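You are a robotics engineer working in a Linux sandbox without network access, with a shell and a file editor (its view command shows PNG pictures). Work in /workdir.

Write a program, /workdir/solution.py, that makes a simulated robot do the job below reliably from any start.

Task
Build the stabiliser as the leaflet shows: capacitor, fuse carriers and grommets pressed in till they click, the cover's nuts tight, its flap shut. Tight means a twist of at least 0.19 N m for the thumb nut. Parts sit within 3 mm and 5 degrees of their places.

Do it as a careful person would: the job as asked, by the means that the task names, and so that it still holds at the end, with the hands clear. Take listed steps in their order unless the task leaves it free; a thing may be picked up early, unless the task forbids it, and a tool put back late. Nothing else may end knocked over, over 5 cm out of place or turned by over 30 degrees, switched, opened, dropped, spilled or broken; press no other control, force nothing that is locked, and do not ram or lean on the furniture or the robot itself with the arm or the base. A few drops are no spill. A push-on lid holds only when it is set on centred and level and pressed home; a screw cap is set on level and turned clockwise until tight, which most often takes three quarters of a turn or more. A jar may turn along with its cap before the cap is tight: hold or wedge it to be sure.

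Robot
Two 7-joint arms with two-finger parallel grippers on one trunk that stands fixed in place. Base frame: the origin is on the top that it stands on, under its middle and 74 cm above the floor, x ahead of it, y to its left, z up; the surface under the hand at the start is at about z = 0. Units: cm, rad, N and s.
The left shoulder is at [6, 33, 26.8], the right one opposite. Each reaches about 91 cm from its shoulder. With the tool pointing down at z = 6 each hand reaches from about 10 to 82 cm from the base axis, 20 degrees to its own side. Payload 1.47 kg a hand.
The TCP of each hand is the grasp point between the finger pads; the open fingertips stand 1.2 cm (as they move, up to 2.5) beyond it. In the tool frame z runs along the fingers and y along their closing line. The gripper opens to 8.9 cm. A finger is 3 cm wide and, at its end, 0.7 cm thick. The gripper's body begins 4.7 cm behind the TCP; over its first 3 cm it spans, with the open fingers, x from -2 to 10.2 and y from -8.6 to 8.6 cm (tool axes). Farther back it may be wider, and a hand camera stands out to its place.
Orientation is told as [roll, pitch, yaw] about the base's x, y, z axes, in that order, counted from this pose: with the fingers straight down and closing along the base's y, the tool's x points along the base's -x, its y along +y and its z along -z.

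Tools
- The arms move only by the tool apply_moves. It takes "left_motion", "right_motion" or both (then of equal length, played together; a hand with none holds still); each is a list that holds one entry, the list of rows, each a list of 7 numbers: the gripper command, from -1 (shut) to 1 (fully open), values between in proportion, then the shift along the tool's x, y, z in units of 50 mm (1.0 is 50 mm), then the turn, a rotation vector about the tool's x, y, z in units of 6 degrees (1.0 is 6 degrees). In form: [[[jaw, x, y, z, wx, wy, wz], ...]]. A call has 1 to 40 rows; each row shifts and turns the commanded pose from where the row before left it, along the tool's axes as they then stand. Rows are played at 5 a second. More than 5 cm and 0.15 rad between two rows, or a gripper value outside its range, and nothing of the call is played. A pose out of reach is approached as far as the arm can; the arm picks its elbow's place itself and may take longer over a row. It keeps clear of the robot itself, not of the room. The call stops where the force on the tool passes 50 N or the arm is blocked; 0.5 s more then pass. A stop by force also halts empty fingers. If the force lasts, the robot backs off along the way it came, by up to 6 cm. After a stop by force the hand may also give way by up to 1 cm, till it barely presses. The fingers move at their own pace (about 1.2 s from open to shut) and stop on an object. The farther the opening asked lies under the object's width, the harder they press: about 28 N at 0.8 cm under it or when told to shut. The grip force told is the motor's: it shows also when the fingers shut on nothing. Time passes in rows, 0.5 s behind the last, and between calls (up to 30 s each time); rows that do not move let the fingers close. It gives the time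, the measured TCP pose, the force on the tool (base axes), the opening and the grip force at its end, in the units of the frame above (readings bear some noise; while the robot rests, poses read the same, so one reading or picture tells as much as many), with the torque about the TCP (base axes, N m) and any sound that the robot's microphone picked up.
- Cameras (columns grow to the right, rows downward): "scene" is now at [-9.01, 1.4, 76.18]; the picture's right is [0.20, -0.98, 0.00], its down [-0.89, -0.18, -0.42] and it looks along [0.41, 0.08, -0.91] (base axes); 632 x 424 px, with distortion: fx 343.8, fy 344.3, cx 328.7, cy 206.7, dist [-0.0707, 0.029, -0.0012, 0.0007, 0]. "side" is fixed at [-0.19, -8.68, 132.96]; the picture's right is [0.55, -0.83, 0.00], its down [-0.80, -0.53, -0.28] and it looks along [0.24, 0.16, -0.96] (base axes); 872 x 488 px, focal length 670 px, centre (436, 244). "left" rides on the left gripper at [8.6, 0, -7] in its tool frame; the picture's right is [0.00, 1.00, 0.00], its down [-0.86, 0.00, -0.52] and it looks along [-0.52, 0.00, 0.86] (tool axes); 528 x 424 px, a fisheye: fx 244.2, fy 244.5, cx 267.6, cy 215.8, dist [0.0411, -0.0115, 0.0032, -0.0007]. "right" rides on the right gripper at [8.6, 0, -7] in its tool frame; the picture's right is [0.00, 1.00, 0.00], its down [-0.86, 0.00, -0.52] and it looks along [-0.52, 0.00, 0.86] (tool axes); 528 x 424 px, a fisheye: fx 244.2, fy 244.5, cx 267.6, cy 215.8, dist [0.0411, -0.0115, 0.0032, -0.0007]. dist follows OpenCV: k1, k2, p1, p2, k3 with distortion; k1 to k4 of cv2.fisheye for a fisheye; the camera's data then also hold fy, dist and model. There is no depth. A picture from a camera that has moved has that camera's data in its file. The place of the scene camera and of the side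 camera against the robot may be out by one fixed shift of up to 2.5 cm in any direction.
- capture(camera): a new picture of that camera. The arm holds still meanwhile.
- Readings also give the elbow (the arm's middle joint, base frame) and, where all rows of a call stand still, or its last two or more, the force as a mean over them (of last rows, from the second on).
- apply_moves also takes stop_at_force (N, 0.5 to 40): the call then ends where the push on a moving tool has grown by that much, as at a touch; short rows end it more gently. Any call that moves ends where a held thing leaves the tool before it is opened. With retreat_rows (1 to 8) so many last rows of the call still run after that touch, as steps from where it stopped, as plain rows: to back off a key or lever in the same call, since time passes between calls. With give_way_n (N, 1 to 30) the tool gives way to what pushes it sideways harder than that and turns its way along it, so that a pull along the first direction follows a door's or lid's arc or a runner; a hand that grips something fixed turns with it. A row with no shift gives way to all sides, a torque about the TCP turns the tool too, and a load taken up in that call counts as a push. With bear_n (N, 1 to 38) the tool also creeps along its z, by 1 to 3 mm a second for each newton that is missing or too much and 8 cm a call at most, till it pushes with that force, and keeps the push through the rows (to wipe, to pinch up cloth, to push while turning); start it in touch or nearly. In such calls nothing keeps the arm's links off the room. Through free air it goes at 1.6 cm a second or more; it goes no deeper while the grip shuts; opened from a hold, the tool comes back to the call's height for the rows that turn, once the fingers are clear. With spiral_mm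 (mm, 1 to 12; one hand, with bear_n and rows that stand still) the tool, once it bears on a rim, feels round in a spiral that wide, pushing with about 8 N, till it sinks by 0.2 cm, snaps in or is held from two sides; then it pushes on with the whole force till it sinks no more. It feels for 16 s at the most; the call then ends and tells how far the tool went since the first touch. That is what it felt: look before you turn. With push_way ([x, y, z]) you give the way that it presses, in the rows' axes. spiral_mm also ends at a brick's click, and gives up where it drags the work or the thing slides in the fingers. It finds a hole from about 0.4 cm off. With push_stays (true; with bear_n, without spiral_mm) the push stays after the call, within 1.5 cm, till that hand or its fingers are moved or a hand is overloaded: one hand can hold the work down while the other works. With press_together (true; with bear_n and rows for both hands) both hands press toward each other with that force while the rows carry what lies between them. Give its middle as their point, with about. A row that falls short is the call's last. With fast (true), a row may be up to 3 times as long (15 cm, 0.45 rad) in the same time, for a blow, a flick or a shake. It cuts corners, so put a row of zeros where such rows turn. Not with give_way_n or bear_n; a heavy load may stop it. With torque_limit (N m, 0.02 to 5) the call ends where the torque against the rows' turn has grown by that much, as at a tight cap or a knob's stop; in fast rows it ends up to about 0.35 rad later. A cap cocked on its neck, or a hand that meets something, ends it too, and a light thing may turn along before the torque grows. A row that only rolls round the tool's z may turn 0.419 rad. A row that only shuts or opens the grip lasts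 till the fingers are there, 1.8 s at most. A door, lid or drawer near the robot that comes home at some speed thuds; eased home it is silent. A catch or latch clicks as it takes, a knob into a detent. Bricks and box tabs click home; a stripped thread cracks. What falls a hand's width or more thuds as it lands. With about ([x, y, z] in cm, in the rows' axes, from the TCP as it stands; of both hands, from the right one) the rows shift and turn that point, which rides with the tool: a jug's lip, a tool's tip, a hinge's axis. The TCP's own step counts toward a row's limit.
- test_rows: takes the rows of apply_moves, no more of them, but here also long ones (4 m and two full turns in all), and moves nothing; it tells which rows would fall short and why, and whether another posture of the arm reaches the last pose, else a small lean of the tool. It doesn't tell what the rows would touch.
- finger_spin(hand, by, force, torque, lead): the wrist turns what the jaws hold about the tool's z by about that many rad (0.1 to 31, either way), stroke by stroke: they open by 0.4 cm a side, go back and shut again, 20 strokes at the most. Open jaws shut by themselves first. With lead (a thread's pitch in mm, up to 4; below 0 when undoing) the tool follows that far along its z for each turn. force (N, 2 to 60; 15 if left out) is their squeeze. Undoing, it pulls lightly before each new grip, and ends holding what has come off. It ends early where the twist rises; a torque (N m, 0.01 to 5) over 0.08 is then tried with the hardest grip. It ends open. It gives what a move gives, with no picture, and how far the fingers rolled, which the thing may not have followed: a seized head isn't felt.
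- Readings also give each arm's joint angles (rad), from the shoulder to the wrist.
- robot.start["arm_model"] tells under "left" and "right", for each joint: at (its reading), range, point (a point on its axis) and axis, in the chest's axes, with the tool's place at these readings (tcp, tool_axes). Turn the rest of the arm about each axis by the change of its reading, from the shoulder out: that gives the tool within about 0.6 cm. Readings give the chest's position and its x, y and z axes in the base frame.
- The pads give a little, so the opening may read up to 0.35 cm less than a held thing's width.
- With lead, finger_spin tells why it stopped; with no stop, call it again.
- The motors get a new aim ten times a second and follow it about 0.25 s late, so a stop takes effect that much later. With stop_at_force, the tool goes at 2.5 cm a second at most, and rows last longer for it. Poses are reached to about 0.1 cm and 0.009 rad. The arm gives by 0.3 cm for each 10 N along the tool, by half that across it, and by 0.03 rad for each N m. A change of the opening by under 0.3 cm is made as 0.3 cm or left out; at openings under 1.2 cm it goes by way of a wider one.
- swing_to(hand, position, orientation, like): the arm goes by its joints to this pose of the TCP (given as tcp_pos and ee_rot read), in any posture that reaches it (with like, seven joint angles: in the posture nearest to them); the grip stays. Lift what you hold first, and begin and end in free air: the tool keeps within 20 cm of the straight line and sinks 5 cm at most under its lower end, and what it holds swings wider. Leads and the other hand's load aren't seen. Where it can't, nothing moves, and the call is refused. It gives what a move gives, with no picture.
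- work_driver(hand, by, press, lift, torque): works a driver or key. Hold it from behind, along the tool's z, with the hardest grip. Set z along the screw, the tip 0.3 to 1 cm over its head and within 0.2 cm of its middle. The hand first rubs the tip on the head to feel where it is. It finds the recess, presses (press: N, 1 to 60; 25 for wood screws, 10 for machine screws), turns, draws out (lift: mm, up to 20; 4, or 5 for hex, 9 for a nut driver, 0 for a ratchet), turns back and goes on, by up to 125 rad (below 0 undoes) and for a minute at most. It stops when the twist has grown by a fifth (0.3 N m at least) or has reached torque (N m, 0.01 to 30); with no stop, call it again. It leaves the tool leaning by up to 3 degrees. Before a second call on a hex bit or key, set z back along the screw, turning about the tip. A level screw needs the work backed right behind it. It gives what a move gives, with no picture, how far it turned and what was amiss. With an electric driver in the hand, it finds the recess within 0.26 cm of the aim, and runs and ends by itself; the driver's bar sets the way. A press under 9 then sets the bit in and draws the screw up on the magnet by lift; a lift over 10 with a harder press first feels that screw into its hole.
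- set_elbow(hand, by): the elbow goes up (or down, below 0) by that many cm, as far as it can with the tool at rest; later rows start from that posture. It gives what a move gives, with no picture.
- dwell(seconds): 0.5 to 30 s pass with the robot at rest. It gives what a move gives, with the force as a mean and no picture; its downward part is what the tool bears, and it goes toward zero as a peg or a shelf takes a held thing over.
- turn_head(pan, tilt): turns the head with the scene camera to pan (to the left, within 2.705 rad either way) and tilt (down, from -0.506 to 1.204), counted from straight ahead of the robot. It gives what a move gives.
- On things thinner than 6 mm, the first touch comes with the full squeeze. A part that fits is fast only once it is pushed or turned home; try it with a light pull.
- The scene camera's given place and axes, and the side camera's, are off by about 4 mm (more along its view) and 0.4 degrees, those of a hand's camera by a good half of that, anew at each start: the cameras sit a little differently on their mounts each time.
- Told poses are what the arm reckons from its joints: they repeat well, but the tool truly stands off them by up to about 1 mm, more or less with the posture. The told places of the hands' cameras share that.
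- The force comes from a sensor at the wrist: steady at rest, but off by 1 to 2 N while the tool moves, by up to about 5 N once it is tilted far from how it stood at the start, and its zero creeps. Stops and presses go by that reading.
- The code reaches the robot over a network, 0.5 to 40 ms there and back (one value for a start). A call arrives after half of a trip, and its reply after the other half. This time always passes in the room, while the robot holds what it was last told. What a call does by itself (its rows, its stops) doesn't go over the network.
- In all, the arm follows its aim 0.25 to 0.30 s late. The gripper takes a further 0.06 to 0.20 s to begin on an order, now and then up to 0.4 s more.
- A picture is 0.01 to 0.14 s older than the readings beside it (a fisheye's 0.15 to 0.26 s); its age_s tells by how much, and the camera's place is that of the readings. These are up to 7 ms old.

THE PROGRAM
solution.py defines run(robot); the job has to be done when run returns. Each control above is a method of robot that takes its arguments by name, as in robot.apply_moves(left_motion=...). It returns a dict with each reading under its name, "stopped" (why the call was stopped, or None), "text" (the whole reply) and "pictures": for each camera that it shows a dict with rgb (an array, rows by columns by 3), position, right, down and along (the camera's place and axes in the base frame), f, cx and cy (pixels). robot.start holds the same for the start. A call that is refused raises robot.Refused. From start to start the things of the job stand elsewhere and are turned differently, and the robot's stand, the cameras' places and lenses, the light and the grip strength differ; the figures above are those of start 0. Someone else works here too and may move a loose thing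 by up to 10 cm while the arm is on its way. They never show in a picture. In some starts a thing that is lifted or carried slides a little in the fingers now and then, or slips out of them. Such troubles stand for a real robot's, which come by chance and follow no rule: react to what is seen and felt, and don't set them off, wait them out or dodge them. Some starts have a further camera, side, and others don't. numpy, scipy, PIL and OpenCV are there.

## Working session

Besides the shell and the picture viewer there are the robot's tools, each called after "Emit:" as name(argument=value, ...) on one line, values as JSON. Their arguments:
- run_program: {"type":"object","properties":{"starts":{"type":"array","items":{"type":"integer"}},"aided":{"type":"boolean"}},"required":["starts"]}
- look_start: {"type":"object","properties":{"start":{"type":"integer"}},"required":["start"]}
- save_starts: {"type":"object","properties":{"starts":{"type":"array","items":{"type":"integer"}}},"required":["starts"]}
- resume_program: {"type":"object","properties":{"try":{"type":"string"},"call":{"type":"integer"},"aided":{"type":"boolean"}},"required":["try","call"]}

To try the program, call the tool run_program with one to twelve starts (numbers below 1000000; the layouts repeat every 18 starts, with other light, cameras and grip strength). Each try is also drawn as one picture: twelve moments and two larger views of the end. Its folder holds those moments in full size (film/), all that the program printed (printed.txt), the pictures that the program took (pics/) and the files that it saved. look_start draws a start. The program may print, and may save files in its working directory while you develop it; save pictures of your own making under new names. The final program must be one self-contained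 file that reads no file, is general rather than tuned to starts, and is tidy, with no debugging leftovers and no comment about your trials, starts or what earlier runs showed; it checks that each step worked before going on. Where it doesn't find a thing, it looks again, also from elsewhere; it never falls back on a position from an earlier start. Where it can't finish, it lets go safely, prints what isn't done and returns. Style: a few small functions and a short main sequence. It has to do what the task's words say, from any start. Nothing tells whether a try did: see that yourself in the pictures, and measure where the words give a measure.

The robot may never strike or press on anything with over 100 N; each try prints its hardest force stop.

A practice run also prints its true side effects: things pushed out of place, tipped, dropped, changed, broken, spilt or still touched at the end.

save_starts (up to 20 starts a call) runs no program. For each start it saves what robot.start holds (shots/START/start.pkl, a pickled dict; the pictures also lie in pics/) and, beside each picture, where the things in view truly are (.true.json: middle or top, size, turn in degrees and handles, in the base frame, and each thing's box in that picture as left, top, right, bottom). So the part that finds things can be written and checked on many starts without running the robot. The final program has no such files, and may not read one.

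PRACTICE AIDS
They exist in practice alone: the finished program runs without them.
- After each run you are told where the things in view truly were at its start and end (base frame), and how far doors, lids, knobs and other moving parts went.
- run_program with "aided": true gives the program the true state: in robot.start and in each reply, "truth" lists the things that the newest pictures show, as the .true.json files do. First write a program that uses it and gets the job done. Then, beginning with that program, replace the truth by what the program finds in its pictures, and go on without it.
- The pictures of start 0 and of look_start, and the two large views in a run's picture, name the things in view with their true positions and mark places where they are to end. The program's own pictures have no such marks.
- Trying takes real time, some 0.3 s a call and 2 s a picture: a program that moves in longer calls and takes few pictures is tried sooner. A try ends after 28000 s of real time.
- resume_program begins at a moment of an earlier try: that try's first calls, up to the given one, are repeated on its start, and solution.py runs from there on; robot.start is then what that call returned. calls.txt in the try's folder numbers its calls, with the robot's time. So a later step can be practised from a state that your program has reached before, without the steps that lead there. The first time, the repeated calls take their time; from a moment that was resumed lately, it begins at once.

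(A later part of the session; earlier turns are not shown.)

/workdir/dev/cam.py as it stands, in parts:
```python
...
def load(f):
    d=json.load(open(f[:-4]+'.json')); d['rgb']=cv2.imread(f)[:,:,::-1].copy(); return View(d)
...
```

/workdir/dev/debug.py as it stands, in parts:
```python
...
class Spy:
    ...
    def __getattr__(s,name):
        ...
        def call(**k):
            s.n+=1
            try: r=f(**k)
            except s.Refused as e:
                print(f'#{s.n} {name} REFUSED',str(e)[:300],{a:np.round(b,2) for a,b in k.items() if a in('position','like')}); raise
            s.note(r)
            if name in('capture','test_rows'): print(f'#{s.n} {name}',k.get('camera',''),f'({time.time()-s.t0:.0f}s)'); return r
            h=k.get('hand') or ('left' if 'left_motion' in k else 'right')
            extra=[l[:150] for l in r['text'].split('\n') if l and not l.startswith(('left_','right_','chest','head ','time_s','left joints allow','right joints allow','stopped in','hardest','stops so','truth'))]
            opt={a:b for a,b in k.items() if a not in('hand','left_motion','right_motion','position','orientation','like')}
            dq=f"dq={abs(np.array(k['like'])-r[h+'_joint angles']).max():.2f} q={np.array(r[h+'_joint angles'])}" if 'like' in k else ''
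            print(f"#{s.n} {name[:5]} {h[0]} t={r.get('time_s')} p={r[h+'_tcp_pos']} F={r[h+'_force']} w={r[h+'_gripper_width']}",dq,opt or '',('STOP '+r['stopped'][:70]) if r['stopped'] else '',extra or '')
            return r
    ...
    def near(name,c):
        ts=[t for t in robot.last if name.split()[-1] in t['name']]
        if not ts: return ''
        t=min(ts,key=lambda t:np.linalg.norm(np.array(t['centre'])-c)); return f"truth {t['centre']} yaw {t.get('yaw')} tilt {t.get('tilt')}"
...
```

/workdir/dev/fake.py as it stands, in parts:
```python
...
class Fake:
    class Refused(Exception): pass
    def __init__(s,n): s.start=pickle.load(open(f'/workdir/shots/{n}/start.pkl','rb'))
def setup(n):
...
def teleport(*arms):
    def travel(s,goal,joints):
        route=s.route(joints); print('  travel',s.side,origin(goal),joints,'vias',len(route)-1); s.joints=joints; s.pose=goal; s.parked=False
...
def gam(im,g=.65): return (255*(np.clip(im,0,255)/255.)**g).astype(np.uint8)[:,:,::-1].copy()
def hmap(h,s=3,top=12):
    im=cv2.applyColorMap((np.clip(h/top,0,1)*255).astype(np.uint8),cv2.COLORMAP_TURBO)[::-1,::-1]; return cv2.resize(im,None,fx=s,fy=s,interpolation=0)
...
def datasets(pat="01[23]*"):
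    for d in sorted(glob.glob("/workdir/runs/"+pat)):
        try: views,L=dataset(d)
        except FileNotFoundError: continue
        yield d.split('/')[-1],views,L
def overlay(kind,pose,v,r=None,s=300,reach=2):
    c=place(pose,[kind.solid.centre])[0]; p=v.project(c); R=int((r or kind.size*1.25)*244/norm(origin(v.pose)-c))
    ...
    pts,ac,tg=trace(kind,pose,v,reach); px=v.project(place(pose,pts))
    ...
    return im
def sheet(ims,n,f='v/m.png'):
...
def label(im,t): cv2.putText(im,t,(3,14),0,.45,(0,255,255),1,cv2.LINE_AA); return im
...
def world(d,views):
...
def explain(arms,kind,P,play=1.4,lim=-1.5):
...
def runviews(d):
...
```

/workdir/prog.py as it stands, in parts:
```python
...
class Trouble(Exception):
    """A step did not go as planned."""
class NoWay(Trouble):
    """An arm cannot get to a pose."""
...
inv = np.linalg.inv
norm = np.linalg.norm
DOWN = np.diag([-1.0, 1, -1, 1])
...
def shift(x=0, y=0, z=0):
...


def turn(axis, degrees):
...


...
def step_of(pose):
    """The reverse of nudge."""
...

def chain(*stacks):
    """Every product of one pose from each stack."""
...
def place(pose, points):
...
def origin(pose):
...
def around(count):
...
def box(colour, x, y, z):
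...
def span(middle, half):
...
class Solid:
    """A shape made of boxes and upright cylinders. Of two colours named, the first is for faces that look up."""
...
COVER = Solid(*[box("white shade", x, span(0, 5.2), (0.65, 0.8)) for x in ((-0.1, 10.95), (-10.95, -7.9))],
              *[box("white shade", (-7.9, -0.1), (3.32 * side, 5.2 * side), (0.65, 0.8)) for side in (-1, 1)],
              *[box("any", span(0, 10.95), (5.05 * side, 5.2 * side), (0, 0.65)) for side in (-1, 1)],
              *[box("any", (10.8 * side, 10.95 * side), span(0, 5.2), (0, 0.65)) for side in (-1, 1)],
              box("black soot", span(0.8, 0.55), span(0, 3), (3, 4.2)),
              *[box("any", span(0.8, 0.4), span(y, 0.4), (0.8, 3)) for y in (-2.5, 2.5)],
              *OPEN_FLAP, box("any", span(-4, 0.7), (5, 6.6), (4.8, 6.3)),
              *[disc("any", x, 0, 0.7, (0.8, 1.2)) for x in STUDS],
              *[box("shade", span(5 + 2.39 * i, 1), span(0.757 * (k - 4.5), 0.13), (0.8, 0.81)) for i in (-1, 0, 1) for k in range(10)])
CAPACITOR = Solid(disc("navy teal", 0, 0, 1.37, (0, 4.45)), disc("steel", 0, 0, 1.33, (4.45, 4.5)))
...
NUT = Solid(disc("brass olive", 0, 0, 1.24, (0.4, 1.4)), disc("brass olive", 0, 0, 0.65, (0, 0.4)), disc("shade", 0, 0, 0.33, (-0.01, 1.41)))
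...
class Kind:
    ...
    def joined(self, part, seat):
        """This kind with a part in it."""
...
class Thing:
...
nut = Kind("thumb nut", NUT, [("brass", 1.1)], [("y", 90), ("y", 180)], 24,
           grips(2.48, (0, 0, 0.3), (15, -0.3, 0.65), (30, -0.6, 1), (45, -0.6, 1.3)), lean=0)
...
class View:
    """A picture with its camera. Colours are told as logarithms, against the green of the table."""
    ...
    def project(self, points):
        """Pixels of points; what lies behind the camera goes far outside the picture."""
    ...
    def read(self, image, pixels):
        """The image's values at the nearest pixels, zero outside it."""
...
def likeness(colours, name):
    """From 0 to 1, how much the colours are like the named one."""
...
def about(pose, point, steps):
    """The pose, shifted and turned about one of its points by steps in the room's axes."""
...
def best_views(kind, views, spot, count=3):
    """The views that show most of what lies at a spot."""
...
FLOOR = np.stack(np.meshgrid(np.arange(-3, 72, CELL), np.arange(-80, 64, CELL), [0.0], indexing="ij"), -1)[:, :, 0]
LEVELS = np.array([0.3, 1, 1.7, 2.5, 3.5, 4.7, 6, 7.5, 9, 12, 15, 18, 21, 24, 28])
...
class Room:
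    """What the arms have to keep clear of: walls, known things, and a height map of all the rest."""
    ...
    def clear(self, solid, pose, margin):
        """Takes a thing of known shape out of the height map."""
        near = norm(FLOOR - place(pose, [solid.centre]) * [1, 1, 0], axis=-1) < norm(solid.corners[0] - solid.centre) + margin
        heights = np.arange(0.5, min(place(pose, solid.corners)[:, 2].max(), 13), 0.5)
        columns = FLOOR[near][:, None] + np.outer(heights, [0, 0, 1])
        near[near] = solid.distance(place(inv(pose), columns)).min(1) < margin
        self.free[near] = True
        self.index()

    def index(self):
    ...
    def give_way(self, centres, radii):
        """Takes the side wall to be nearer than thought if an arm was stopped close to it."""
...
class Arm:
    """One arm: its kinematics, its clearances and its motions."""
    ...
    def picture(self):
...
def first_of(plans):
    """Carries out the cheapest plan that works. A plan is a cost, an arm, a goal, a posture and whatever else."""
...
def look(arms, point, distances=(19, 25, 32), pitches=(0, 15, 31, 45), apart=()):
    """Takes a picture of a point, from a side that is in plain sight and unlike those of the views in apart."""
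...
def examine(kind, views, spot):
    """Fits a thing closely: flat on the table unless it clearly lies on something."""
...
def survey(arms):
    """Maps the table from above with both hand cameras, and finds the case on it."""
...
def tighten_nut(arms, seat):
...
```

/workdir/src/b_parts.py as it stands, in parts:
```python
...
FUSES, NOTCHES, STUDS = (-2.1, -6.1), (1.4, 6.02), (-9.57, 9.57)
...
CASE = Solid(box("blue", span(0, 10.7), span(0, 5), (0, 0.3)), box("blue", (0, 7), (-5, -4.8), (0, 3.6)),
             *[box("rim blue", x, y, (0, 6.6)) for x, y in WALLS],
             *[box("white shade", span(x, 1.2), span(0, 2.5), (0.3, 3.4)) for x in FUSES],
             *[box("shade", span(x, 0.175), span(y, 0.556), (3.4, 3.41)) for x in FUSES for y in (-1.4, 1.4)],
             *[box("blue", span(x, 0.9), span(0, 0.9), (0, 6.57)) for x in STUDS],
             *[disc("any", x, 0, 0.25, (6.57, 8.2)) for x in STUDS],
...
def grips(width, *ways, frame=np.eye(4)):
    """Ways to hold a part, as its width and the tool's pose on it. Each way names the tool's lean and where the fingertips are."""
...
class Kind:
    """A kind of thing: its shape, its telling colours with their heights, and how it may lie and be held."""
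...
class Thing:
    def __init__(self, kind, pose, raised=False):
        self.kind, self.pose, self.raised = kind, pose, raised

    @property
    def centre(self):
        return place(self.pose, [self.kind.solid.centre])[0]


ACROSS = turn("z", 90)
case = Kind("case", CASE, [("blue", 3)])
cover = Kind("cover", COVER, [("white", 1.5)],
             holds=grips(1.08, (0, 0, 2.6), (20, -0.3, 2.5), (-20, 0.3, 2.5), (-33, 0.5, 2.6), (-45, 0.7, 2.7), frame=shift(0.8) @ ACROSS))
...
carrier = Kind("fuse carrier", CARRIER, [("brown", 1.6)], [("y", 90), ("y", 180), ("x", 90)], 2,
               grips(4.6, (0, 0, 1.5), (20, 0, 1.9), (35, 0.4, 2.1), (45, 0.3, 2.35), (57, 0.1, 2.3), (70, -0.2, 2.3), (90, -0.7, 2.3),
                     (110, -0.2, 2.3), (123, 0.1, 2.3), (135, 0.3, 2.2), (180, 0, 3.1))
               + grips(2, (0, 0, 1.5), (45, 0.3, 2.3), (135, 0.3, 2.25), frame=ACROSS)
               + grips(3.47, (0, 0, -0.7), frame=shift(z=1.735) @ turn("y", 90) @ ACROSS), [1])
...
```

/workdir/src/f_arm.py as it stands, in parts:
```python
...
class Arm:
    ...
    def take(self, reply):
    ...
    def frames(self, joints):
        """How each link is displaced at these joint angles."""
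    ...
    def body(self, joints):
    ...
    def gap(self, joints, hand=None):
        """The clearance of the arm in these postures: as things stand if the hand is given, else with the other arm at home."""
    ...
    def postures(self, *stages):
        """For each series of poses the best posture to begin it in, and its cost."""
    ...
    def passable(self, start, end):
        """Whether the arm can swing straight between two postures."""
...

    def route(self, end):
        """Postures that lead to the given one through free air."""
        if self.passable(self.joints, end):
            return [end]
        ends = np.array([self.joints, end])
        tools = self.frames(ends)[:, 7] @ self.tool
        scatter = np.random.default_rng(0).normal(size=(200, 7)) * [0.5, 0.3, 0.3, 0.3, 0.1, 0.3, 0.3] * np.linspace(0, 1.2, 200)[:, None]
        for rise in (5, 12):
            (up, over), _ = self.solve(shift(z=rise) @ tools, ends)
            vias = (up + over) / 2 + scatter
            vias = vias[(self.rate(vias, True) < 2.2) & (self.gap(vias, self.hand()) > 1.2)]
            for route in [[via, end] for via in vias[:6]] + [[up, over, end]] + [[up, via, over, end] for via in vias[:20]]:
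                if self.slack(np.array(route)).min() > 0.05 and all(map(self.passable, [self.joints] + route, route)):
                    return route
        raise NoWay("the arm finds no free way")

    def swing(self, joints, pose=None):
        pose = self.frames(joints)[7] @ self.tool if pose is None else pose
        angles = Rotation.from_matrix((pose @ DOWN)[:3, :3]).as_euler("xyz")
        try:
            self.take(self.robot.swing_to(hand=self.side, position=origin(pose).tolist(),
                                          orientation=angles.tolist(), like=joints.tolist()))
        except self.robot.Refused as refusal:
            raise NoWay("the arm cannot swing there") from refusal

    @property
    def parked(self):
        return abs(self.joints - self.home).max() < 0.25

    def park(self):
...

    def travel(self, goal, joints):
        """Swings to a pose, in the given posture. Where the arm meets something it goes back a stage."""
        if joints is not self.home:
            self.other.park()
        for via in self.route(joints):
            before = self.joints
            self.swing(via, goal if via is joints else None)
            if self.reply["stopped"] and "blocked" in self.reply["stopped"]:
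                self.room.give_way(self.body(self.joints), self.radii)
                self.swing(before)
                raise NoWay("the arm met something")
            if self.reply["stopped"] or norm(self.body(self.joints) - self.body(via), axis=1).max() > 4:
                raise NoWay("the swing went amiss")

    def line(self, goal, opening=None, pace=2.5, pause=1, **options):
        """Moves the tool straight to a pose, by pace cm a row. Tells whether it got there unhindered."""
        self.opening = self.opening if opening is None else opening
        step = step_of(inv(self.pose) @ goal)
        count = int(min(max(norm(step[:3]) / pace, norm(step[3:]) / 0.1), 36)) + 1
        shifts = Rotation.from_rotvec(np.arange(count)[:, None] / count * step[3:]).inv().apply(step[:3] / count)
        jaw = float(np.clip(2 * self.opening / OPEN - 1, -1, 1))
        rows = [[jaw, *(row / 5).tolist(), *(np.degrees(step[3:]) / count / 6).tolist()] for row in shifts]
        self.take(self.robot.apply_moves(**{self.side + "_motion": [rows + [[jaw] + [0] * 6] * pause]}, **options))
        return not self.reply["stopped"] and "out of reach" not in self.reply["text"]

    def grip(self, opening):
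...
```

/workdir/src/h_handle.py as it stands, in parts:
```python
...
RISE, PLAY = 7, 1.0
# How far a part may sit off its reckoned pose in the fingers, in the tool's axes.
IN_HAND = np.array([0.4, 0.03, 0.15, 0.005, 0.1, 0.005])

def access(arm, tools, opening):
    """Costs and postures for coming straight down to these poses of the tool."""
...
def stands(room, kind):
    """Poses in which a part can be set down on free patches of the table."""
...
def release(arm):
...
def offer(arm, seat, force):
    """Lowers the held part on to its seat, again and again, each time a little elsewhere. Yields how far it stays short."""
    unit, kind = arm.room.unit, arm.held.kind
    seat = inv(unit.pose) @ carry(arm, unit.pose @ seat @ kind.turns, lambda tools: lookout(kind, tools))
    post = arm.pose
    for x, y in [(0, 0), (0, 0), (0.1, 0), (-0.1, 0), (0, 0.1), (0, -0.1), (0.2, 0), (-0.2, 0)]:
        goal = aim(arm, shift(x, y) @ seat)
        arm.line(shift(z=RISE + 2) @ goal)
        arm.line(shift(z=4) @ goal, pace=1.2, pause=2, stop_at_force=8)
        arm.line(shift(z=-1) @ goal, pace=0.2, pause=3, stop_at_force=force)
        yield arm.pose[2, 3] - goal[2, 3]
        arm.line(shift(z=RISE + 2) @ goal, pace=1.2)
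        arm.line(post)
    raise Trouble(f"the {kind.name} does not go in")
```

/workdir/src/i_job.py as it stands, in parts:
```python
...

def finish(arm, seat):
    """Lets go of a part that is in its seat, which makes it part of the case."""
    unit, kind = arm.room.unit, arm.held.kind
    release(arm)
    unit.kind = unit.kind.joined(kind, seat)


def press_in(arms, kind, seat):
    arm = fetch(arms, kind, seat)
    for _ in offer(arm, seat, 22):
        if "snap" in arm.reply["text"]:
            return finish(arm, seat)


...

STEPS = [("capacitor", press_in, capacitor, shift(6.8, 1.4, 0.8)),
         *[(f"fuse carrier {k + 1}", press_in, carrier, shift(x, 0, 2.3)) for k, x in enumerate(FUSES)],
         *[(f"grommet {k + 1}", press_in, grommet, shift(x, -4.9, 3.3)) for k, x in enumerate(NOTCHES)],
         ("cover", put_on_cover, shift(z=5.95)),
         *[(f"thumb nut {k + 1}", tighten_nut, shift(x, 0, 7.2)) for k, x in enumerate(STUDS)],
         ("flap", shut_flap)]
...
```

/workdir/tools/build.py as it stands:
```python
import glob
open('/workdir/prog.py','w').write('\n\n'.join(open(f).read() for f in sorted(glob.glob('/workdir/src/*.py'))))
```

```bash
cd /workdir && python - <<'E'
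def sub(f,a,b,n=1):
    s=open(f).read(); assert s.count(a)==n,(f,a,s.count(a)); open(f,'w').write(s.replace(a,b))
sub('src/b_parts.py','''case = Kind("case", CASE, [("blue", 3)])
''','''case = Kind("case", CASE, [("blue", 3)], holds=[hold for x, y in ((2, 4.9), (-4, 4.9), (-2, -4.9))
                                               for hold in grips(0.2, (0, 0, 4.8), (25, 0, 5), (-25, 0, 5), frame=shift(x, y))])
''')
sub('src/f_arm.py','''    def route(self, end):
        """Postures that lead to the given one through free air."""
        if self.passable(self.joints, end):
            return [end]
''','''    def routes(self, end):
        """Series of postures that lead to the given one through free air."""
        if self.passable(self.joints, end):
            yield [end]
''')
sub('src/f_arm.py','''                    return route
        raise NoWay("the arm finds no free way")
''','''                    yield route
''')
s=open('src/f_arm.py').read()
i,j=s.index('    def swing('),s.index('    @property')
s=s[:i]+'''    def swing(self, joints, pose=None):
        """Swings straight to a posture. Tells whether the robot agreed to."""
        pose = self.frames(joints)[7] @ self.tool if pose is None else pose
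        angles = Rotation.from_matrix((pose @ DOWN)[:3, :3]).as_euler("xyz")
        try:
            self.take(self.robot.swing_to(hand=self.side, position=origin(pose).tolist(),
                                          orientation=angles.tolist(), like=joints.tolist()))
        except self.robot.Refused:
            return False
        return True

'''+s[j:]
i,j=s.index('    def travel('),s.index('    def line(')
s=s[:i]+'''    def travel(self, goal, joints):
        """Swings to a pose, in the given posture. Where the arm meets something it goes back a stage."""
        if joints is not self.home:
            self.other.park()
        routes = self.routes(joints)
        for _ in range(8):
            for via in next(routes, []):
                before = self.joints
                if not self.swing(via, goal if via is joints else None):
                    break
                if self.reply["stopped"]:
                    self.room.give_way(self.body(self.joints), self.radii)
                    self.swing(before)
                    raise NoWay("the arm met something")
                routes = self.routes(joints)
                if norm(self.body(self.joints) - self.body(via), axis=1).max() > 4:
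                    break
                if via is joints:
                    return
        raise NoWay("the arm finds no free way")

'''+s[j:]
open('src/f_arm.py','w').write(s)
sub('src/h_handle.py','IN_HAND = np.array([0.4, 0.03, 0.15,','IN_HAND = np.array([0.4, 0.03, 0.03,')
sub('src/h_handle.py','shift(z=-1) @ goal, pace=0.2, pause=3,','shift(z=-0.6 - 0.06 * force) @ goal, pace=0.2, pause=3,')
sub('src/i_job.py','offer(arm, seat, 22)','offer(arm, seat, 26)')
sub('src/i_job.py','''def finish(arm, seat):''','''def awkwardness(arms, poses):
    """How hard it is, with the case in these poses, to lean over its end with a fuse carrier and to stand upright on its studs."""
    jobs = [shift(FUSES[0], 0, 2.3) @ turn("z", 180) @ carrier.holds[5][1][None]] + [shift(x, 0, 9.7) @ around(4) @ DOWN for x in STUDS]
    return np.max([np.min([access(arm, chain(poses, tools), 4.5)[0].reshape(len(poses), -1).min(1) for arm in arms], 0) for tools in jobs], 0)


def handier_places(arms, pose):
    """Ways along which the case can slide to a handier place, each with its cost. None if it stands well enough."""
    if awkwardness(arms, pose[None])[0] < 4:
        return []
    steps = np.array([(x, y, 0, 0, 0, angle) for x in range(-8, 25, 4) for y in range(-16, 17, 4) for angle in np.arange(-1.6, 1.7, 0.4)])
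    ways = about(pose, [0, 0, 0], steps[:, None] * np.linspace(0, 1, 9)[:, None])
    balls = Solid(box("any", span(0, 11), span(0, 5.3), (0.5, 2.5))).balls()
    gaps = arms[0].room.gap(place(ways, balls[:, :3]), balls[:, 3])
    effort = 0.08 * norm(steps * [1, 1, 0, 0, 0, 10], axis=1) + np.where((gaps >= min(0.45, gaps[0, 0])).all(1), 0, np.inf)
    nearest = [k for k in np.argsort(effort)[:250] if np.isfinite(effort[k])]
    costs = effort[nearest] + awkwardness(arms, ways[nearest, -1])
    return [(costs[k], ways[nearest[k]]) for k in np.argsort(costs)[:6] if np.isfinite(costs[k])]


def place_case(arms):
    """Slides the case by its wall to a handier place, if the arms cannot do all the work where it stands."""
    room, unit, plans = arms[0].room, arms[0].room.unit, []
    room.unit = None
    ways, room.unit = handier_places(arms, unit.pose), unit
    grips_ = np.array([grip for _, grip in case.holds])
    for arm, (cost, way) in itertools.product(arms, ways):
        joints, more = arm.postures(shift(z=RISE) @ way[0] @ grips_, *(way[::2, None] @ grips_))
        more += access(arm, way[0] @ grips_, 1.6)[0]
        plans += [(cost + more[k], arm, shift(z=RISE) @ way[0] @ grip, joints[k], way @ grip) for k, grip in enumerate(grips_)]
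    if plans:
        _, arm, _, _, tools = first_of(plans)
        arm.grip(1.6)
        if not arm.line(tools[0], pace=0.6, stop_at_force=8):
            raise Trouble("the fingers met something")
        arm.grip(0)
        all(arm.line(shift(z=0.2) @ tool, pace=0.5, pause=0, stop_at_force=25) for tool in tools[1:])
        release(arm)
        survey(arms)


def finish(arm, seat):''')
sub('src/i_job.py','STEPS = [("capacitor"','STEPS = [("case", place_case), ("capacitor"')
E
cat > solution.py <<'E'
import sys; sys.path[:0]=['/workdir','/workdir/dev']
import debug, prog
prog.STEPS[1:]=[]
def run(robot): debug.run(robot)
E
cat > /tmp/t.py <<'E'
from fake import *
import time
for d,views,L in datasets():
    room,arms,sv=world(d,views); u=room.unit; room.unit=None; t=time.time()
    a=awkwardness(arms,u.pose[None]); W=handier_places(arms,u.pose)
    print(int(d.split('start')[1])%18,a,origin(u.pose),f'{time.time()-t:.0f}s',[(round(float(c),1),origin(w[-1]),round(float(np.degrees(step_of(w[-1]@inv(w[0]))[5])))) for c,w in W[:2]],flush=True)
E
tools/py /tmp/t.py
```

```text
3 [1.94] [20.9  12.95 -0.  ] 0s []
5 [inf] [ 6.29 14.79 -0.  ] 2s [(2.4, array([22.29,  6.79, -0.  ]), -69), (2.4, array([10.29, 14.79, -0.  ]), 0)]
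0 [inf] [29.85 15.83 -0.  ] 1s [(1.0, array([29.85, 11.83, -0.  ]), 0), (2.0, array([29.85, 11.83, -0.  ]), 23)]
2 [0.71] [23.53 -5.39 -0.  ] 0s []
6 [inf] [ 16.62 -16.46  -0.  ] 3s [(2.1, array([ 24.62, -16.46,  -0.  ]), -69), (2.2, array([ 24.62, -16.46,  -0.  ]), -92)]
8 [inf] [24.34  1.08  0.  ] 4s [(1.5, array([28.34,  1.08,  0.  ]), -23), (1.5, array([28.34,  1.08,  0.  ]), 46)]
9 [0.64] [23.99  0.48  0.  ] 0s []
10 [inf] [22.38 -5.84 -0.  ] 7s [(1.4, array([22.38, -1.84, -0.  ]), 46), (1.4, array([26.38, -5.84, -0.  ]), 46)]
12 [0.67] [32.52  6.29 -0.  ] 0s []
13 [0.88] [18.91  6.81 -0.  ] 0s []
14 [inf] [ 20.1  -11.09  -0.  ] 2s [(1.9, array([28.1 , -3.09, -0.  ]), -46), (2.0, array([32.1 , -3.09, -0.  ]), 0)]
15 [0.67] [24.58  0.11 -0.  ] 0s []
17 [0.69] [ 35.03 -12.6   -0.  ] 0s []
```

Emit:
run_program(starts=[5,6], aided=true)

```text
start 5: the program ran to its end; ended at 143 s after 85 calls; force stops 0; side effects: none; picture: runs/015_start5/film.png
truly, at the start (base frame, cm): stabiliser case middle [6.5, 14.9, 4.1], turned -164.0 degrees; painted cover middle [38.4, -33.3, 2.8], turned -171.0 degrees; capacitor middle [36.4, -13.3, 2.3], turned -68.0 degrees; fuse carrier middle [35.9, -0.8, 1.0], turned -105.0 degrees; fuse carrier middle [24.3, 18.8, 1.0], turned 4.0 degrees; cable grommet middle [33.4, -3.9, 1.2], turned -4.0 degrees; cable grommet middle [44.5, -1.9, 1.2], turned -75.0 degrees; thumb nut middle [43.0, -31.3, 0.7], turned 147.0 degrees; thumb nut middle [21.5, -45.7, 0.7], turned 156.0 degrees; leaflet middle [59.7, 6.5, 13.3], turned -94.0 degrees; fuse flap middle [41.8, -28.7, 5.9], turned to 105.7 degrees (shut 0.0, open 110.0); stripper plate middle [30.6, 35.0, 0.5], turned -90.0 degrees; punch holder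 middle [40.1, 40.0, 2.8], turned -90.0 degrees; die plate middle [21.6, 35.0, 0.7], turned -90.0 degrees
truly, at the end (base frame, cm): stabiliser case middle [10.4, 14.8, 4.1], turned -164.0 degrees; painted cover middle [38.4, -33.3, 2.8], turned -171.0 degrees; capacitor middle [36.4, -13.3, 2.3], turned -68.0 degrees; fuse carrier middle [35.9, -0.8, 1.0], turned -105.0 degrees; fuse carrier middle [24.3, 18.8, 1.0], turned 4.0 degrees; cable grommet middle [33.4, -3.9, 1.2], turned -4.0 degrees; cable grommet middle [44.5, -1.9, 1.2], turned -75.0 degrees; thumb nut middle [43.0, -31.3, 0.7], turned 147.0 degrees; thumb nut middle [21.5, -45.7, 0.7], turned 156.0 degrees
truly, parts that move: fuse flap turns from 0 (shut) to 110 (open) degrees: 105.7 at the start, 105.7 to 105.7 on the way, 105.7 at the end

start 6: the program ran to its end; ended at 134 s after 83 calls; force stops 0; side effects: none; picture: runs/015_start6/film.png
truly, at the start (base frame, cm): stabiliser case middle [16.6, -16.2, 4.1], turned 10.0 degrees; painted cover middle [18.0, -49.0, 2.4], turned -114.0 degrees; capacitor middle [37.4, -17.7, 2.3], turned -82.0 degrees; fuse carrier middle [15.3, -2.4, 1.0], turned -120.0 degrees; fuse carrier middle [28.3, 8.7, 1.0], turned 122.0 degrees; cable grommet middle [25.6, 5.7, 1.2], turned 6.0 degrees; cable grommet middle [48.7, -5.8, 1.2], turned 10.0 degrees; thumb nut middle [26.4, -60.3, 0.7], turned 99.0 degrees; thumb nut middle [57.4, -46.1, 0.7], turned -76.0 degrees; leaflet middle [63.4, -15.2, 13.3], turned -96.0 degrees; fuse flap middle [16.3, -42.8, 4.6], turned to 112.8 degrees (shut 0.0, open 110.0); punch holder middle [45.1, 25.0, 2.8], turned -90.0 degrees; stripper plate middle [35.6, 20.0, 0.5], turned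 -90.0 degrees
truly, at the end (base frame, cm): stabiliser case middle [32.3, -0.3, 4.1], turned 55.0 degrees; painted cover middle [18.0, -49.0, 2.4], turned -114.0 degrees; capacitor middle [37.4, -17.7, 2.3], turned -82.0 degrees; fuse carrier middle [15.3, -2.4, 1.0], turned -120.0 degrees; fuse carrier middle [28.3, 8.7, 1.0], turned 122.0 degrees; cable grommet middle [25.6, 5.7, 1.2], turned 6.0 degrees; cable grommet middle [48.7, -5.8, 1.2], turned 10.0 degrees; thumb nut middle [26.4, -60.3, 0.7], turned 99.0 degrees; thumb nut middle [57.4, -46.1, 0.7], turned -76.0 degrees
truly, parts that move: fuse flap turns from 0 (shut) to 110 (open) degrees: 112.8 at the start, 112.8 to 112.8 on the way, 112.8 at the end
```

```bash
cd /workdir; grep -hE "^==|TROUBLE|leant|STOP|REFUSED|stop_at_force': 25" runs/015_start6/log.txt | cut -c1-150 | head -8; cat > /tmp/t.py <<'E'
from fake import *
ims=[]
def crop(v,c,r,s=250):
    p=v.project(np.array(c,float)); R=int(r*244/norm(origin(v.pose)-c)); return cv2.resize(gam(cv2.getRectSubPix(v.rgb,(2*R+1,2*R+1),tuple(map(float,np.round(p))))),(s,s),interpolation=cv2.INTER_CUBIC)
views,L=runviews('014_start4')
for v in views:
    if v.caller=='check_hold' and v.held[0]=='thumb nut': ims.append(label(crop(v,Thing(nut,v.tool@v.held[1]).centre,2.2),'held'))
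    if v.caller=='pick' and v.n>300: 
        t=min([t for t in v.truth if t['name']=='thumb nut'],key=lambda t:norm(t['centre']-origin(v.tool))); ims.append(label(crop(v,t['centre'],2.2),'pre'))
for pat,c in (('013_start27',(39.8,-12.6,.7)),('013_start31',(42.9,-42.8,.7))):
  for d,views,L in datasets(pat):
    for v in best_views(nut,views,np.array(c),2): ims.append(label(crop(v,c,2.2),d))
for d,views,L in datasets('013_start30'):
    room,arms,sv=world(d,views); c=np.array([31.7,-33,4]); vs=best_views(cover,views,c,2)
    th=examine(cover,vs,c); room.clear(COVER,th.pose,.9); explain(arms,cover,th.pose,1,-3)
    ims+=[overlay(cover,th.pose,v,s=250) for v in vs]+[cv2.resize(hmap(room.height[40:100,65:125],4),(250,250))]
sheet(ims,4)
E
tools/py /tmp/t.py
```

```text
== STEP place_case  call 4 cpu 1
  TROUBLE NoWay the arm finds no free way < ['travel', 'first_of', 'look']
#51 apply l t=85.3 p=[13.97, -10.15, 7.27] F=[-5.5, -3.5, 0.2] w=0.32  {'stop_at_force': 25}  
#52 apply l t=87.0 p=[16.03, -8.51, 7.35] F=[-4.7, -4.7, 0.2] w=0.32  {'stop_at_force': 25}  
#53 apply l t=88.5 p=[17.84, -7.05, 7.39] F=[-3.5, -3.3, -5.3] w=0.32  {'stop_at_force': 25}  
#54 apply l t=90.0 p=[19.45, -5.59, 7.47] F=[-2.5, -5.0, -6.4] w=0.32  {'stop_at_force': 25}  
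#55 apply l t=91.6 p=[21.09, -4.12, 7.43] F=[-3.6, -4.3, -5.1] w=0.32  {'stop_at_force': 25}  
#56 apply l t=93.1 p=[23.04, -2.61, 7.41] F=[-3.3, -3.5, -4.9] w=0.32  {'stop_at_force': 25}  
   w1.08l0 -1.54 -1.54 ball [ 0.   2.8 -7.4  3. ] at [ 33.43 -30.72  13.38]  [array([2.15]), array([1.26])]
   w1.08l0 -1.54 -1.54 ball [ 0.  -2.8 -7.4  3. ] at [ 33.43 -30.72  13.38]  [array([0.76]), array([1.51])]
   w1.08l20u -1.42 -1.42 ball [ 0.   2.8 -7.4  3. ] at [ 34.09 -33.8   13.13]  [array([inf]), array([1.04])]
   w1.08l20d -1.42 -1.42 ball [ 0.  -2.8 -7.4  3. ] at [ 34.09 -33.8   13.13]  [array([inf]), array([1.26])]
   w1.08l20d -1.49 -1.49 ball [ 0.   2.8 -8.   3. ] at [ 32.74 -27.55  12.79]  [array([1.32]), array([1.19])]
   w1.08l20u -1.49 -1.49 ball [ 0.  -2.8 -8.   3. ] at [ 32.74 -27.55  12.79]  [array([1.08]), array([1.46])]
   w1.08l33d -2.21 -2.19 ball [ 0.   2.8 -8.   3. ] at [ 32.34 -25.83  11.56]  [array([2.33]), array([1.])]
   w1.08l33u -2.21 -2.19 ball [ 0.  -2.8 -8.   3. ] at [ 32.34 -25.83  11.56]  [array([2.12]), array([1.27])]
   w1.08l45d -1.73 -1.73 ball [ 0.   2.8 -7.4  3. ] at [ 32.13 -25.03   9.72]  [array([4.13]), array([0.76])]
   w1.08l45u -1.73 -1.73 ball [ 0.  -2.8 -7.4  3. ] at [ 32.13 -25.03   9.72]  [array([3.93]), array([1.41])]
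```

View /workdir/v/m.png

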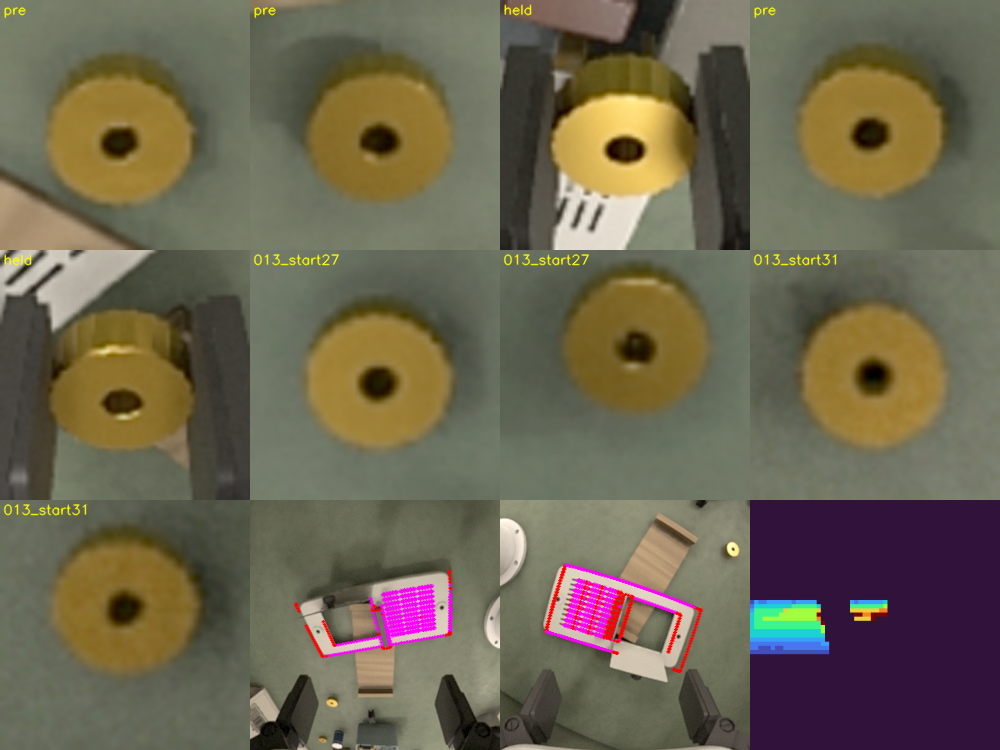

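```bash
cd /workdir && ls runs/009_start7/pics runs/010_start7/pics | grep -v json | tr '\n' ' '; grep -ih "nut" runs/010_start7/printed.txt | cut -c1-250 | tail -5; python - <<'E'
import json,glob
for f in sorted(glob.glob('/workdir/runs/0(09|10)*'.replace('(09|10)','[01][09]')+'/pics/*.true.json')):
    for t in json.load(open(f))['things']:
        if t['name']=='thumb nut' and t.get('tilt',0)>100: print(f[-40:],t['centre'],t.get('box'))
E
```

```text
runs/009_start7/pics: 052_right.png 060_right.png 063_right.png 066_right.png 071_right.png 075_right.png 077_right.png 083_right.png 086_right.png 088_right.png 093_right.png 097_right.png 099_right.png 105_right.png 107_right.png 109_right.png 111_right.png 113_right.png 115_right.png 118_right.png 120_right.png  runs/010_start7/pics: 121_right.png 127_right.png 131_right.png 133_right.png 138_right.png 141_right.png 149_right.png 153_right.png 155_right.png 157_right.png 160_right.png 162_right.png 164_right.png 166_right.png 168_right.png 
```

```bash
cd /workdir && cat > /tmp/t.py <<'E'
from fake import *
ims=[]
for f in sorted(glob.glob('runs/010_start7/pics/*.png'))+sorted(glob.glob('runs/009_start7/pics/*.png'))[-6:]:
    p=json.load(open(f[:-4]+'.json')); p['rgb']=cv2.imread(f)[:,:,::-1].copy(); v=View(p)
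    m=(likeness(v.colour,'brass')>.3).astype(np.uint8); n,lab,st,cen=cv2.connectedComponentsWithStats(m)
    for k in range(1,n):
        if 400<st[k,4]<4000 and .7<st[k,2]/st[k,3]<1.4:
            R=int(max(st[k,2:4])*.8); ims.append(label(cv2.resize(gam(cv2.getRectSubPix(v.rgb,(2*R+1,2*R+1),tuple(map(float,np.round(cen[k]))))),(160,160),interpolation=cv2.INTER_CUBIC),f[5:8]+f[-14:-10]))
sheet(ims[:18],6)
E
tools/py /tmp/t.py
```

```text
(no output)
```

View /workdir/v/m.png

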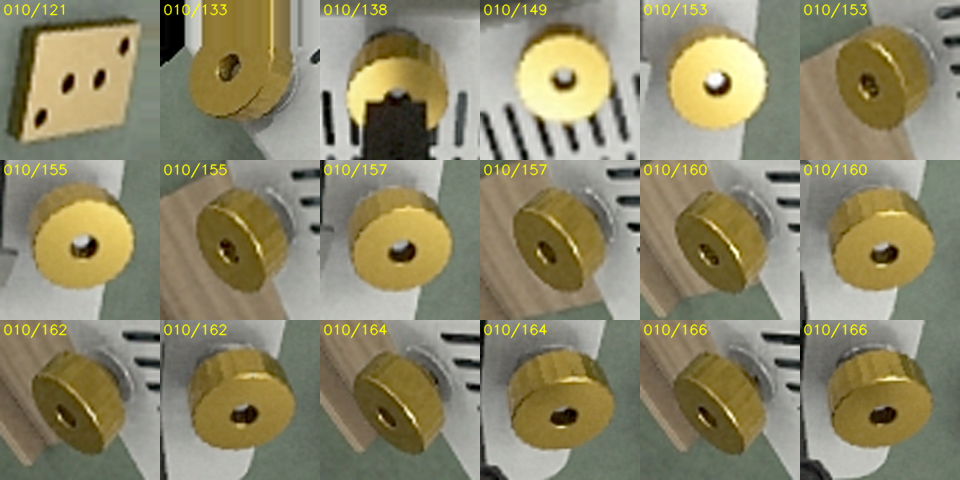

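```bash
cd /workdir && python - <<'E'
def sub(f,a,b,n=1):
    s=open(f).read(); assert s.count(a)==n,(f,a,s.count(a)); open(f,'w').write(s.replace(a,b))
sub('src/b_parts.py','''(0.8, 1.2)) for x in STUDS],
              *[box("shade", span(5 + 2.39 * i, 1), span(0.757 * (k - 4.5), 0.13), (0.8, 0.81)) for i in (-1, 0, 1) for k in range(10)])''','''(0.8, 1.2)) for x in STUDS],
              box("any", span(5, 3.5), span(0, 3.6), (0.8, 0.81)))''')
sub('src/e_room.py','''        near = norm(FLOOR - place(pose, [solid.centre]) * [1, 1, 0], axis=-1) < norm(solid.corners[0] - solid.centre) + margin
        heights = np.arange(0.5, min(place(pose, solid.corners)[:, 2].max(), 13), 0.5)
        columns = FLOOR[near][:, None] + np.outer(heights, [0, 0, 1])
        near[near] = solid.distance(place(inv(pose), columns)).min(1) < margin
        self.free[near] = True
''','''        near = norm(FLOOR - place(pose, [solid.centre]) * [1, 1, 0], axis=-1) < norm(solid.corners[0] - solid.centre) + 3
        top, distance = min(place(pose, solid.corners)[:, 2].max(), 13), np.full(near.shape, np.inf)
        columns = FLOOR[near][:, None] + np.outer(np.arange(0.5, top, 0.5), [0, 0, 1])
        distance[near] = solid.distance(place(inv(pose), columns)).min(1)
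        self.free[distance < margin] = True
        self.free[(distance < 4) & (self.height <= 2.5 * top)] |= LEVELS >= max(top - 1.5, 6)
''')
E
cat >> dev/debug.py <<'E'

def resumed(robot,tryname,done):
    """arms as they were in an earlier try, with `done` parts in the case"""
    import prog as P,re
    n=int(tryname.split('start')[1])%18
    st=pickle.load(open(f'/workdir/shots/{n}/start.pkl','rb')); now=robot.start; robot.start=st
    room=P.Room(); arms=[P.Arm(robot,s,room) for s in('left','right')]; arms[0].other,arms[1].other=arms[::-1]
    L=pickle.load(open(f'/workdir/runs/{tryname}/log.pkl','rb'))
    room.right,room.back=[float(x) for x in re.findall(r'find_walls \S+ (\S+) (\S+)',open(f'/workdir/runs/{tryname}/log.txt').read())[-1]]
    for a in arms:
        places=P.shift(a.points[0,0]+np.array([[20],[28]]),a.points[0,1]*np.array([1,1.25]),50)
        j,c=a.postures(P.chain(places,P.around(8),P.DOWN)); a.home=j[c.argmin()]
    r=robot.dwell(seconds=.5)
    for a in arms:
        a.take(r); a.opening=a.width; e=[e for e in L['log'] if e['side']==a.side][-1]; a.mount=P.inv(e['tool']@a.eye)@e['pose']; a.calibrated=True
    kind=P.case
    seats=[(a[0] if len(a)==2 else P.cover if nm=='cover' else P.nut,a[-1]) for nm,_,*a in P.STEPS if a]
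    for k,s in seats[:done]: kind=kind.joined(k,s)
    room.unit=P.Thing(kind,L['log'][-1]['unit']); room.free[:]=P.LEVELS>=L['height'][...,None]; room.index()
    return arms
E
sed -i "s/h=k.get('hand') or/h=k.get('hand') or/" dev/debug.py
cat > solution.py <<'E'
import sys; sys.path[:0]=['/workdir','/workdir/dev']
import debug, prog
from prog import *
def main(robot):
    P=prog; arms=debug.resumed(robot,'014_start4',6); room=arms[0].room; arm=arms[1]
    def nuts():
        return [t for t in robot.last if t['name']=='thumb nut']
    arm.other.park()
    c=np.array([43.8,-15.3,.7]); P.look([arm],c); c=np.array(min(nuts(),key=lambda t:norm(t['centre']-c))['centre']); 
    room.clear(NUT,shift(*c[:2]),1.5)
    w,g=nut.holds[7]; tools=shift(*c[:2])@nut.turns@g; cost,j=access(arm,tools,3.5); k=cost.argmin(); print(cost)
    arm.travel(shift(z=7)@tools[k],j[k]); arm.grip(3.5); arm.line(tools[k],pace=.6,stop_at_force=8); arm.grip(0); arm.line(shift(z=10)@arm.pose)
    spot=np.array([24,-14,0.])
    tools=chain(shift(24,-14,6),around(12),turn('y',80),DOWN); tools=tools[tools[:,2,0]<0] if False else tools
    tools=chain(shift(24,-14,14),around(12),turn('y',85),DOWN); tools=np.array([t if t[2,0]*g[2,0]<0 else t@turn('z',180) for t in tools])
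    j,cost=arm.postures(tools); k=cost.argmin(); print(cost); arm.travel(tools[k],j[k])
    v=P.look([arm.other],origin(arm.pose)) if False else None
    arm.picture(); arm.grip(8.9); robot.dwell(seconds=2); arm.line(shift(z=8)@arm.pose)
    P.survey(arms); print(nuts())
    t=min([t for t in robot.truth.values() if t['name']=='thumb nut'][::-1],key=lambda t:norm(t['centre']-spot)); print(t); c=np.array(t['centre'])
    vs=[P.look([arm],c)]; vs.append(P.look([arm],c,apart=vs)); vs.append(P.look([arm],c,pitches=(0,),apart=vs)); print(nuts())
    nut.rests=nut.rests[:1]
    P.tighten_nut(arms,shift(STUDS[0],0,7.2)); P.look([arm],room.unit.centre); print(nuts())
def run(robot): debug.run(robot,main)
E
python tools/build.py; sed -n 286,292p runs/014_start4/calls.txt; grep -E "^#29[01] " runs/014_start4/log.txt | cut -c1-100
```

```text
286 560.8 s apply_moves
287 563.7 s apply_moves
288 569.1 s apply_moves
289 570.6 s apply_moves
290 572.8 s apply_moves
291 575.6 s swing_to
292 575.6 s capture
#290 apply l t=570.6 p=[32.98, 5.05, 10.67] F=[0.1, 0.3, 0.1] w=2.05    
#291 apply l t=572.8 p=[32.95, 5.07, 19.74] F=[0.2, 0.2, -0.2] w=2.05    
```

Emit:
resume_program(try="014_start4", call=290, aided=true)

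```text
start 4: the program ran to its end; ended at 769 s after 69 calls; force stops 0; side effects: none; picture: runs/016_start4/film.png
truly, at the start (base frame, cm): stabiliser case middle [32.3, 5.6, 4.1], turned 4.0 degrees; painted cover middle [45.4, -29.9, 2.1], turned 52.0 degrees; capacitor middle [27.9, 33.4, 2.3], turned -177.0 degrees; fuse carrier middle [42.4, -4.1, 1.0], turned -77.0 degrees; fuse carrier middle [34.3, 31.8, 1.0], turned 0.0 degrees; cable grommet middle [44.7, 34.9, 1.2], turned -104.0 degrees; cable grommet middle [20.8, 27.7, 1.2], turned 51.0 degrees; thumb nut middle [37.4, -13.9, 0.7], turned 108.0 degrees; thumb nut middle [43.8, -15.3, 0.7], turned 62.0 degrees; punch holder middle [45.1, 55.0, 2.8], turned -90.0 degrees; stripper plate middle [35.6, 50.0, 0.5], turned -90.0 degrees; leaflet middle [64.4, 19.0, 13.3], turned -91.0 degrees; die plate middle [26.6, 50.0, 0.7], turned -90.0 degrees; leaflet middle [62.4, 70.0, 13.3], turned -90.0 degrees
truly, at the end (base frame, cm): stabiliser case middle [32.2, 5.5, 4.1], turned 3.0 degrees; painted cover middle [32.3, 5.4, 8.0], turned -87.0 degrees; capacitor middle [38.9, 7.2, 3.1], turned 58.0 degrees; fuse carrier middle [26.1, 5.1, 4.1], turned 3.0 degrees; fuse carrier middle [30.1, 5.3, 4.1], turned 3.0 degrees; cable grommet middle [33.9, 0.7, 4.5], turned -177.0 degrees; cable grommet middle [38.5, 0.9, 4.5], turned 3.0 degrees; thumb nut middle [22.6, 5.0, 7.9], turned 52.0 degrees; thumb nut middle [12.2, -21.5, 0.7], turned -51.0 degrees; fuse flap middle [28.0, 10.3, 10.3], turned to 114.6 degrees (shut 0.0, open 110.0); leaflet middle [64.4, 19.0, 13.3], turned -91.0 degrees
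truly, parts that move: fuse flap turns from 0 (shut) to 110 (open) degrees: 114.1 at the start, 113.7 to 114.6 on the way, 114.6 at the end
```

```bash
cd /workdir; grep -E "^\[\{|^\{|TROUBLE|OFFER|finge|Error|refine.*nut" runs/016_start4/log.txt | cut -c1-420; cat >> dev/fake.py <<'E'
def crop(v,c,r,s=250):
    p=v.project(np.array(c,float)); R=int(r*244/norm(origin(v.pose)-c)); return cv2.resize(gam(cv2.getRectSubPix(v.rgb,(2*R+1,2*R+1),tuple(map(float,np.round(p))))),(s,s),interpolation=cv2.INTER_CUBIC)
E
cat > /tmp/t.py <<'E'
from fake import *
views,L=runviews('016_start4'); ims=[]
for v in views:
    for t in v.truth:
        if t['name']=='thumb nut' and norm(t['centre']-origin(v.pose))<24 and v.read(v.clear,v.project(np.array([t['centre']])))[0] or t['name']=='thumb nut' and norm(t['centre']-origin(v.tool))<3: ims.append(label(crop(v,t['centre'],2.2,200),f"{v.n} tilt {t.get('tilt')}"))
sheet(ims[:15],5)
E
tools/py /tmp/t.py
```

```text
[{'name': 'thumb nut', 'centre': [37.4, -13.9, 0.7], 'size': [2.5, 2.5, 1.4], 'yaw': 108.0, 'tilt': 0, 'foot_top_z': [0.0, 1.4]}, {'name': 'thumb nut', 'centre': [12.2, -21.5, 0.7], 'size': [2.5, 2.5, 1.4], 'yaw': -51.0, 'tilt': 180, 'foot_top_z': [0.0, 1.4]}]
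{'name': 'thumb nut', 'centre': [37.4, -13.9, 0.7], 'size': [2.5, 2.5, 1.4], 'yaw': 108.0, 'tilt': 0, 'foot_top_z': [0.0, 1.4]}
[{'name': 'thumb nut', 'centre': [37.4, -13.9, 0.7], 'size': [2.5, 2.5, 1.4], 'yaw': 108.0, 'tilt': 0, 'foot_top_z': [0.0, 1.4]}, {'name': 'thumb nut', 'centre': [12.2, -21.5, 0.7], 'size': [2.5, 2.5, 1.4], 'yaw': -51.0, 'tilt': 180, 'foot_top_z': [0.0, 1.4]}]
  refine [0.0s] thumb nut c=[ 37.44 -13.87   0.71] yaw=-0.1 up=[-0. -0.  1.] share=0.72 moved=[ 0.   -0.02  0.  ] [-0.   0.  -7.3] truth [37.4, -13.9, 0.7] yaw 108.0 tilt 0
  refine [0.1s] thumb nut c=[ 37.43 -13.88   0.71] yaw=-3.9 up=[ 0. -0.  1.] share=0.75 moved=[-0.01 -0.01 -0.  ] [-0.  -0.  -3.8] truth [37.4, -13.9, 0.7] yaw 108.0 tilt 0
  refine [0.0s] thumb nut c=[24.49  5.71 16.96] yaw=32.9 up=[-0.03  0.01  1.  ] share=0.88 moved=[-0.03  0.02  0.02] [-0.   1.8 -0. ] truth [24.5, 5.7, 16.9] yaw 145.0 tilt 0
  OFFER short 0.84
  refine [0.0s] thumb nut c=[24.51  5.72 16.97] yaw=33.0 up=[-0.02  0.01  1.  ] share=0.89 moved=[-0.01  0.01  0.01] [-0. -0.  0.] truth [24.5, 5.6, 17.0] yaw 145.0 tilt 0
  OFFER short 0.34
#65 finge r t=763.5 p=[22.64, 5.06, 9.88] F=[-0.1, -0.5, -0.2] w=3.71  {'by': 31, 'force': 15, 'torque': 0.3, 'lead': 1}  ['fingers rolled: 20.595', 'strokes: 7']
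[{'name': 'thumb nut', 'centre': [22.6, 5.0, 7.9], 'size': [2.5, 2.5, 1.4], 'yaw': 52.0, 'tilt': 0, 'foot_top_z': [7.2, 8.6]}, {'name': 'thumb nut', 'centre': [12.2, -21.5, 0.7], 'size': [2.5, 2.5, 1.4], 'yaw': -51.0, 'tilt': 180, 'foot_top_z': [0.0, 1.4]}]
```

View /workdir/v/m.png

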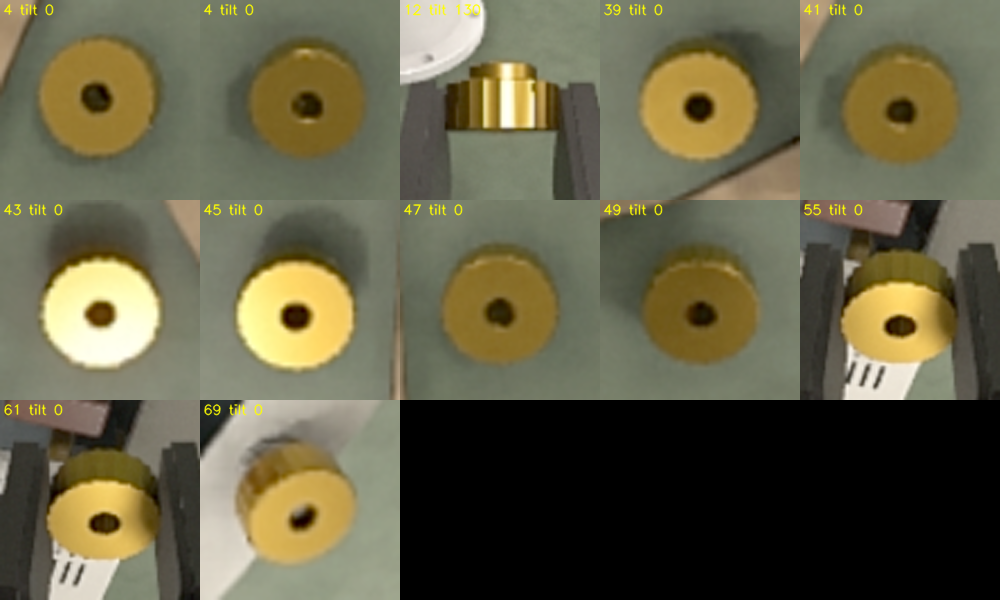

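```bash
cd /workdir; tail -3 runs/016_start4/calls.txt; cat > solution.py <<'E'
import sys; sys.path[:0]=['/workdir','/workdir/dev']
import debug, prog
from prog import *
def main(robot):
    P=prog; arms=debug.resumed(robot,'016_start4',7); room=arms[0].room
    def nuts(): return [t for t in robot.last if t['name']=='thumb nut']
    c=np.array([12.2,-21.5,.7]); vs=[]
    for p in (0,15,31): vs.append(P.look(arms,c,(17,20),pitches=(p,p+15,p+30),apart=vs))
    nut.rests=nut.rests[:1]
    f=P.find; n=[0]
    def find(arms,kind,near=None): return f(arms,kind,c if near is None else near)
    P.find=find
    P.tighten_nut(arms,shift(STUDS[1],0,7.2)); P.look(arms,room.unit.centre); print(nuts())
def run(robot): debug.run(robot,main)
E
```

```text
357 767.2 s apply_moves
358 768.8 s swing_to
359 768.8 s capture
```

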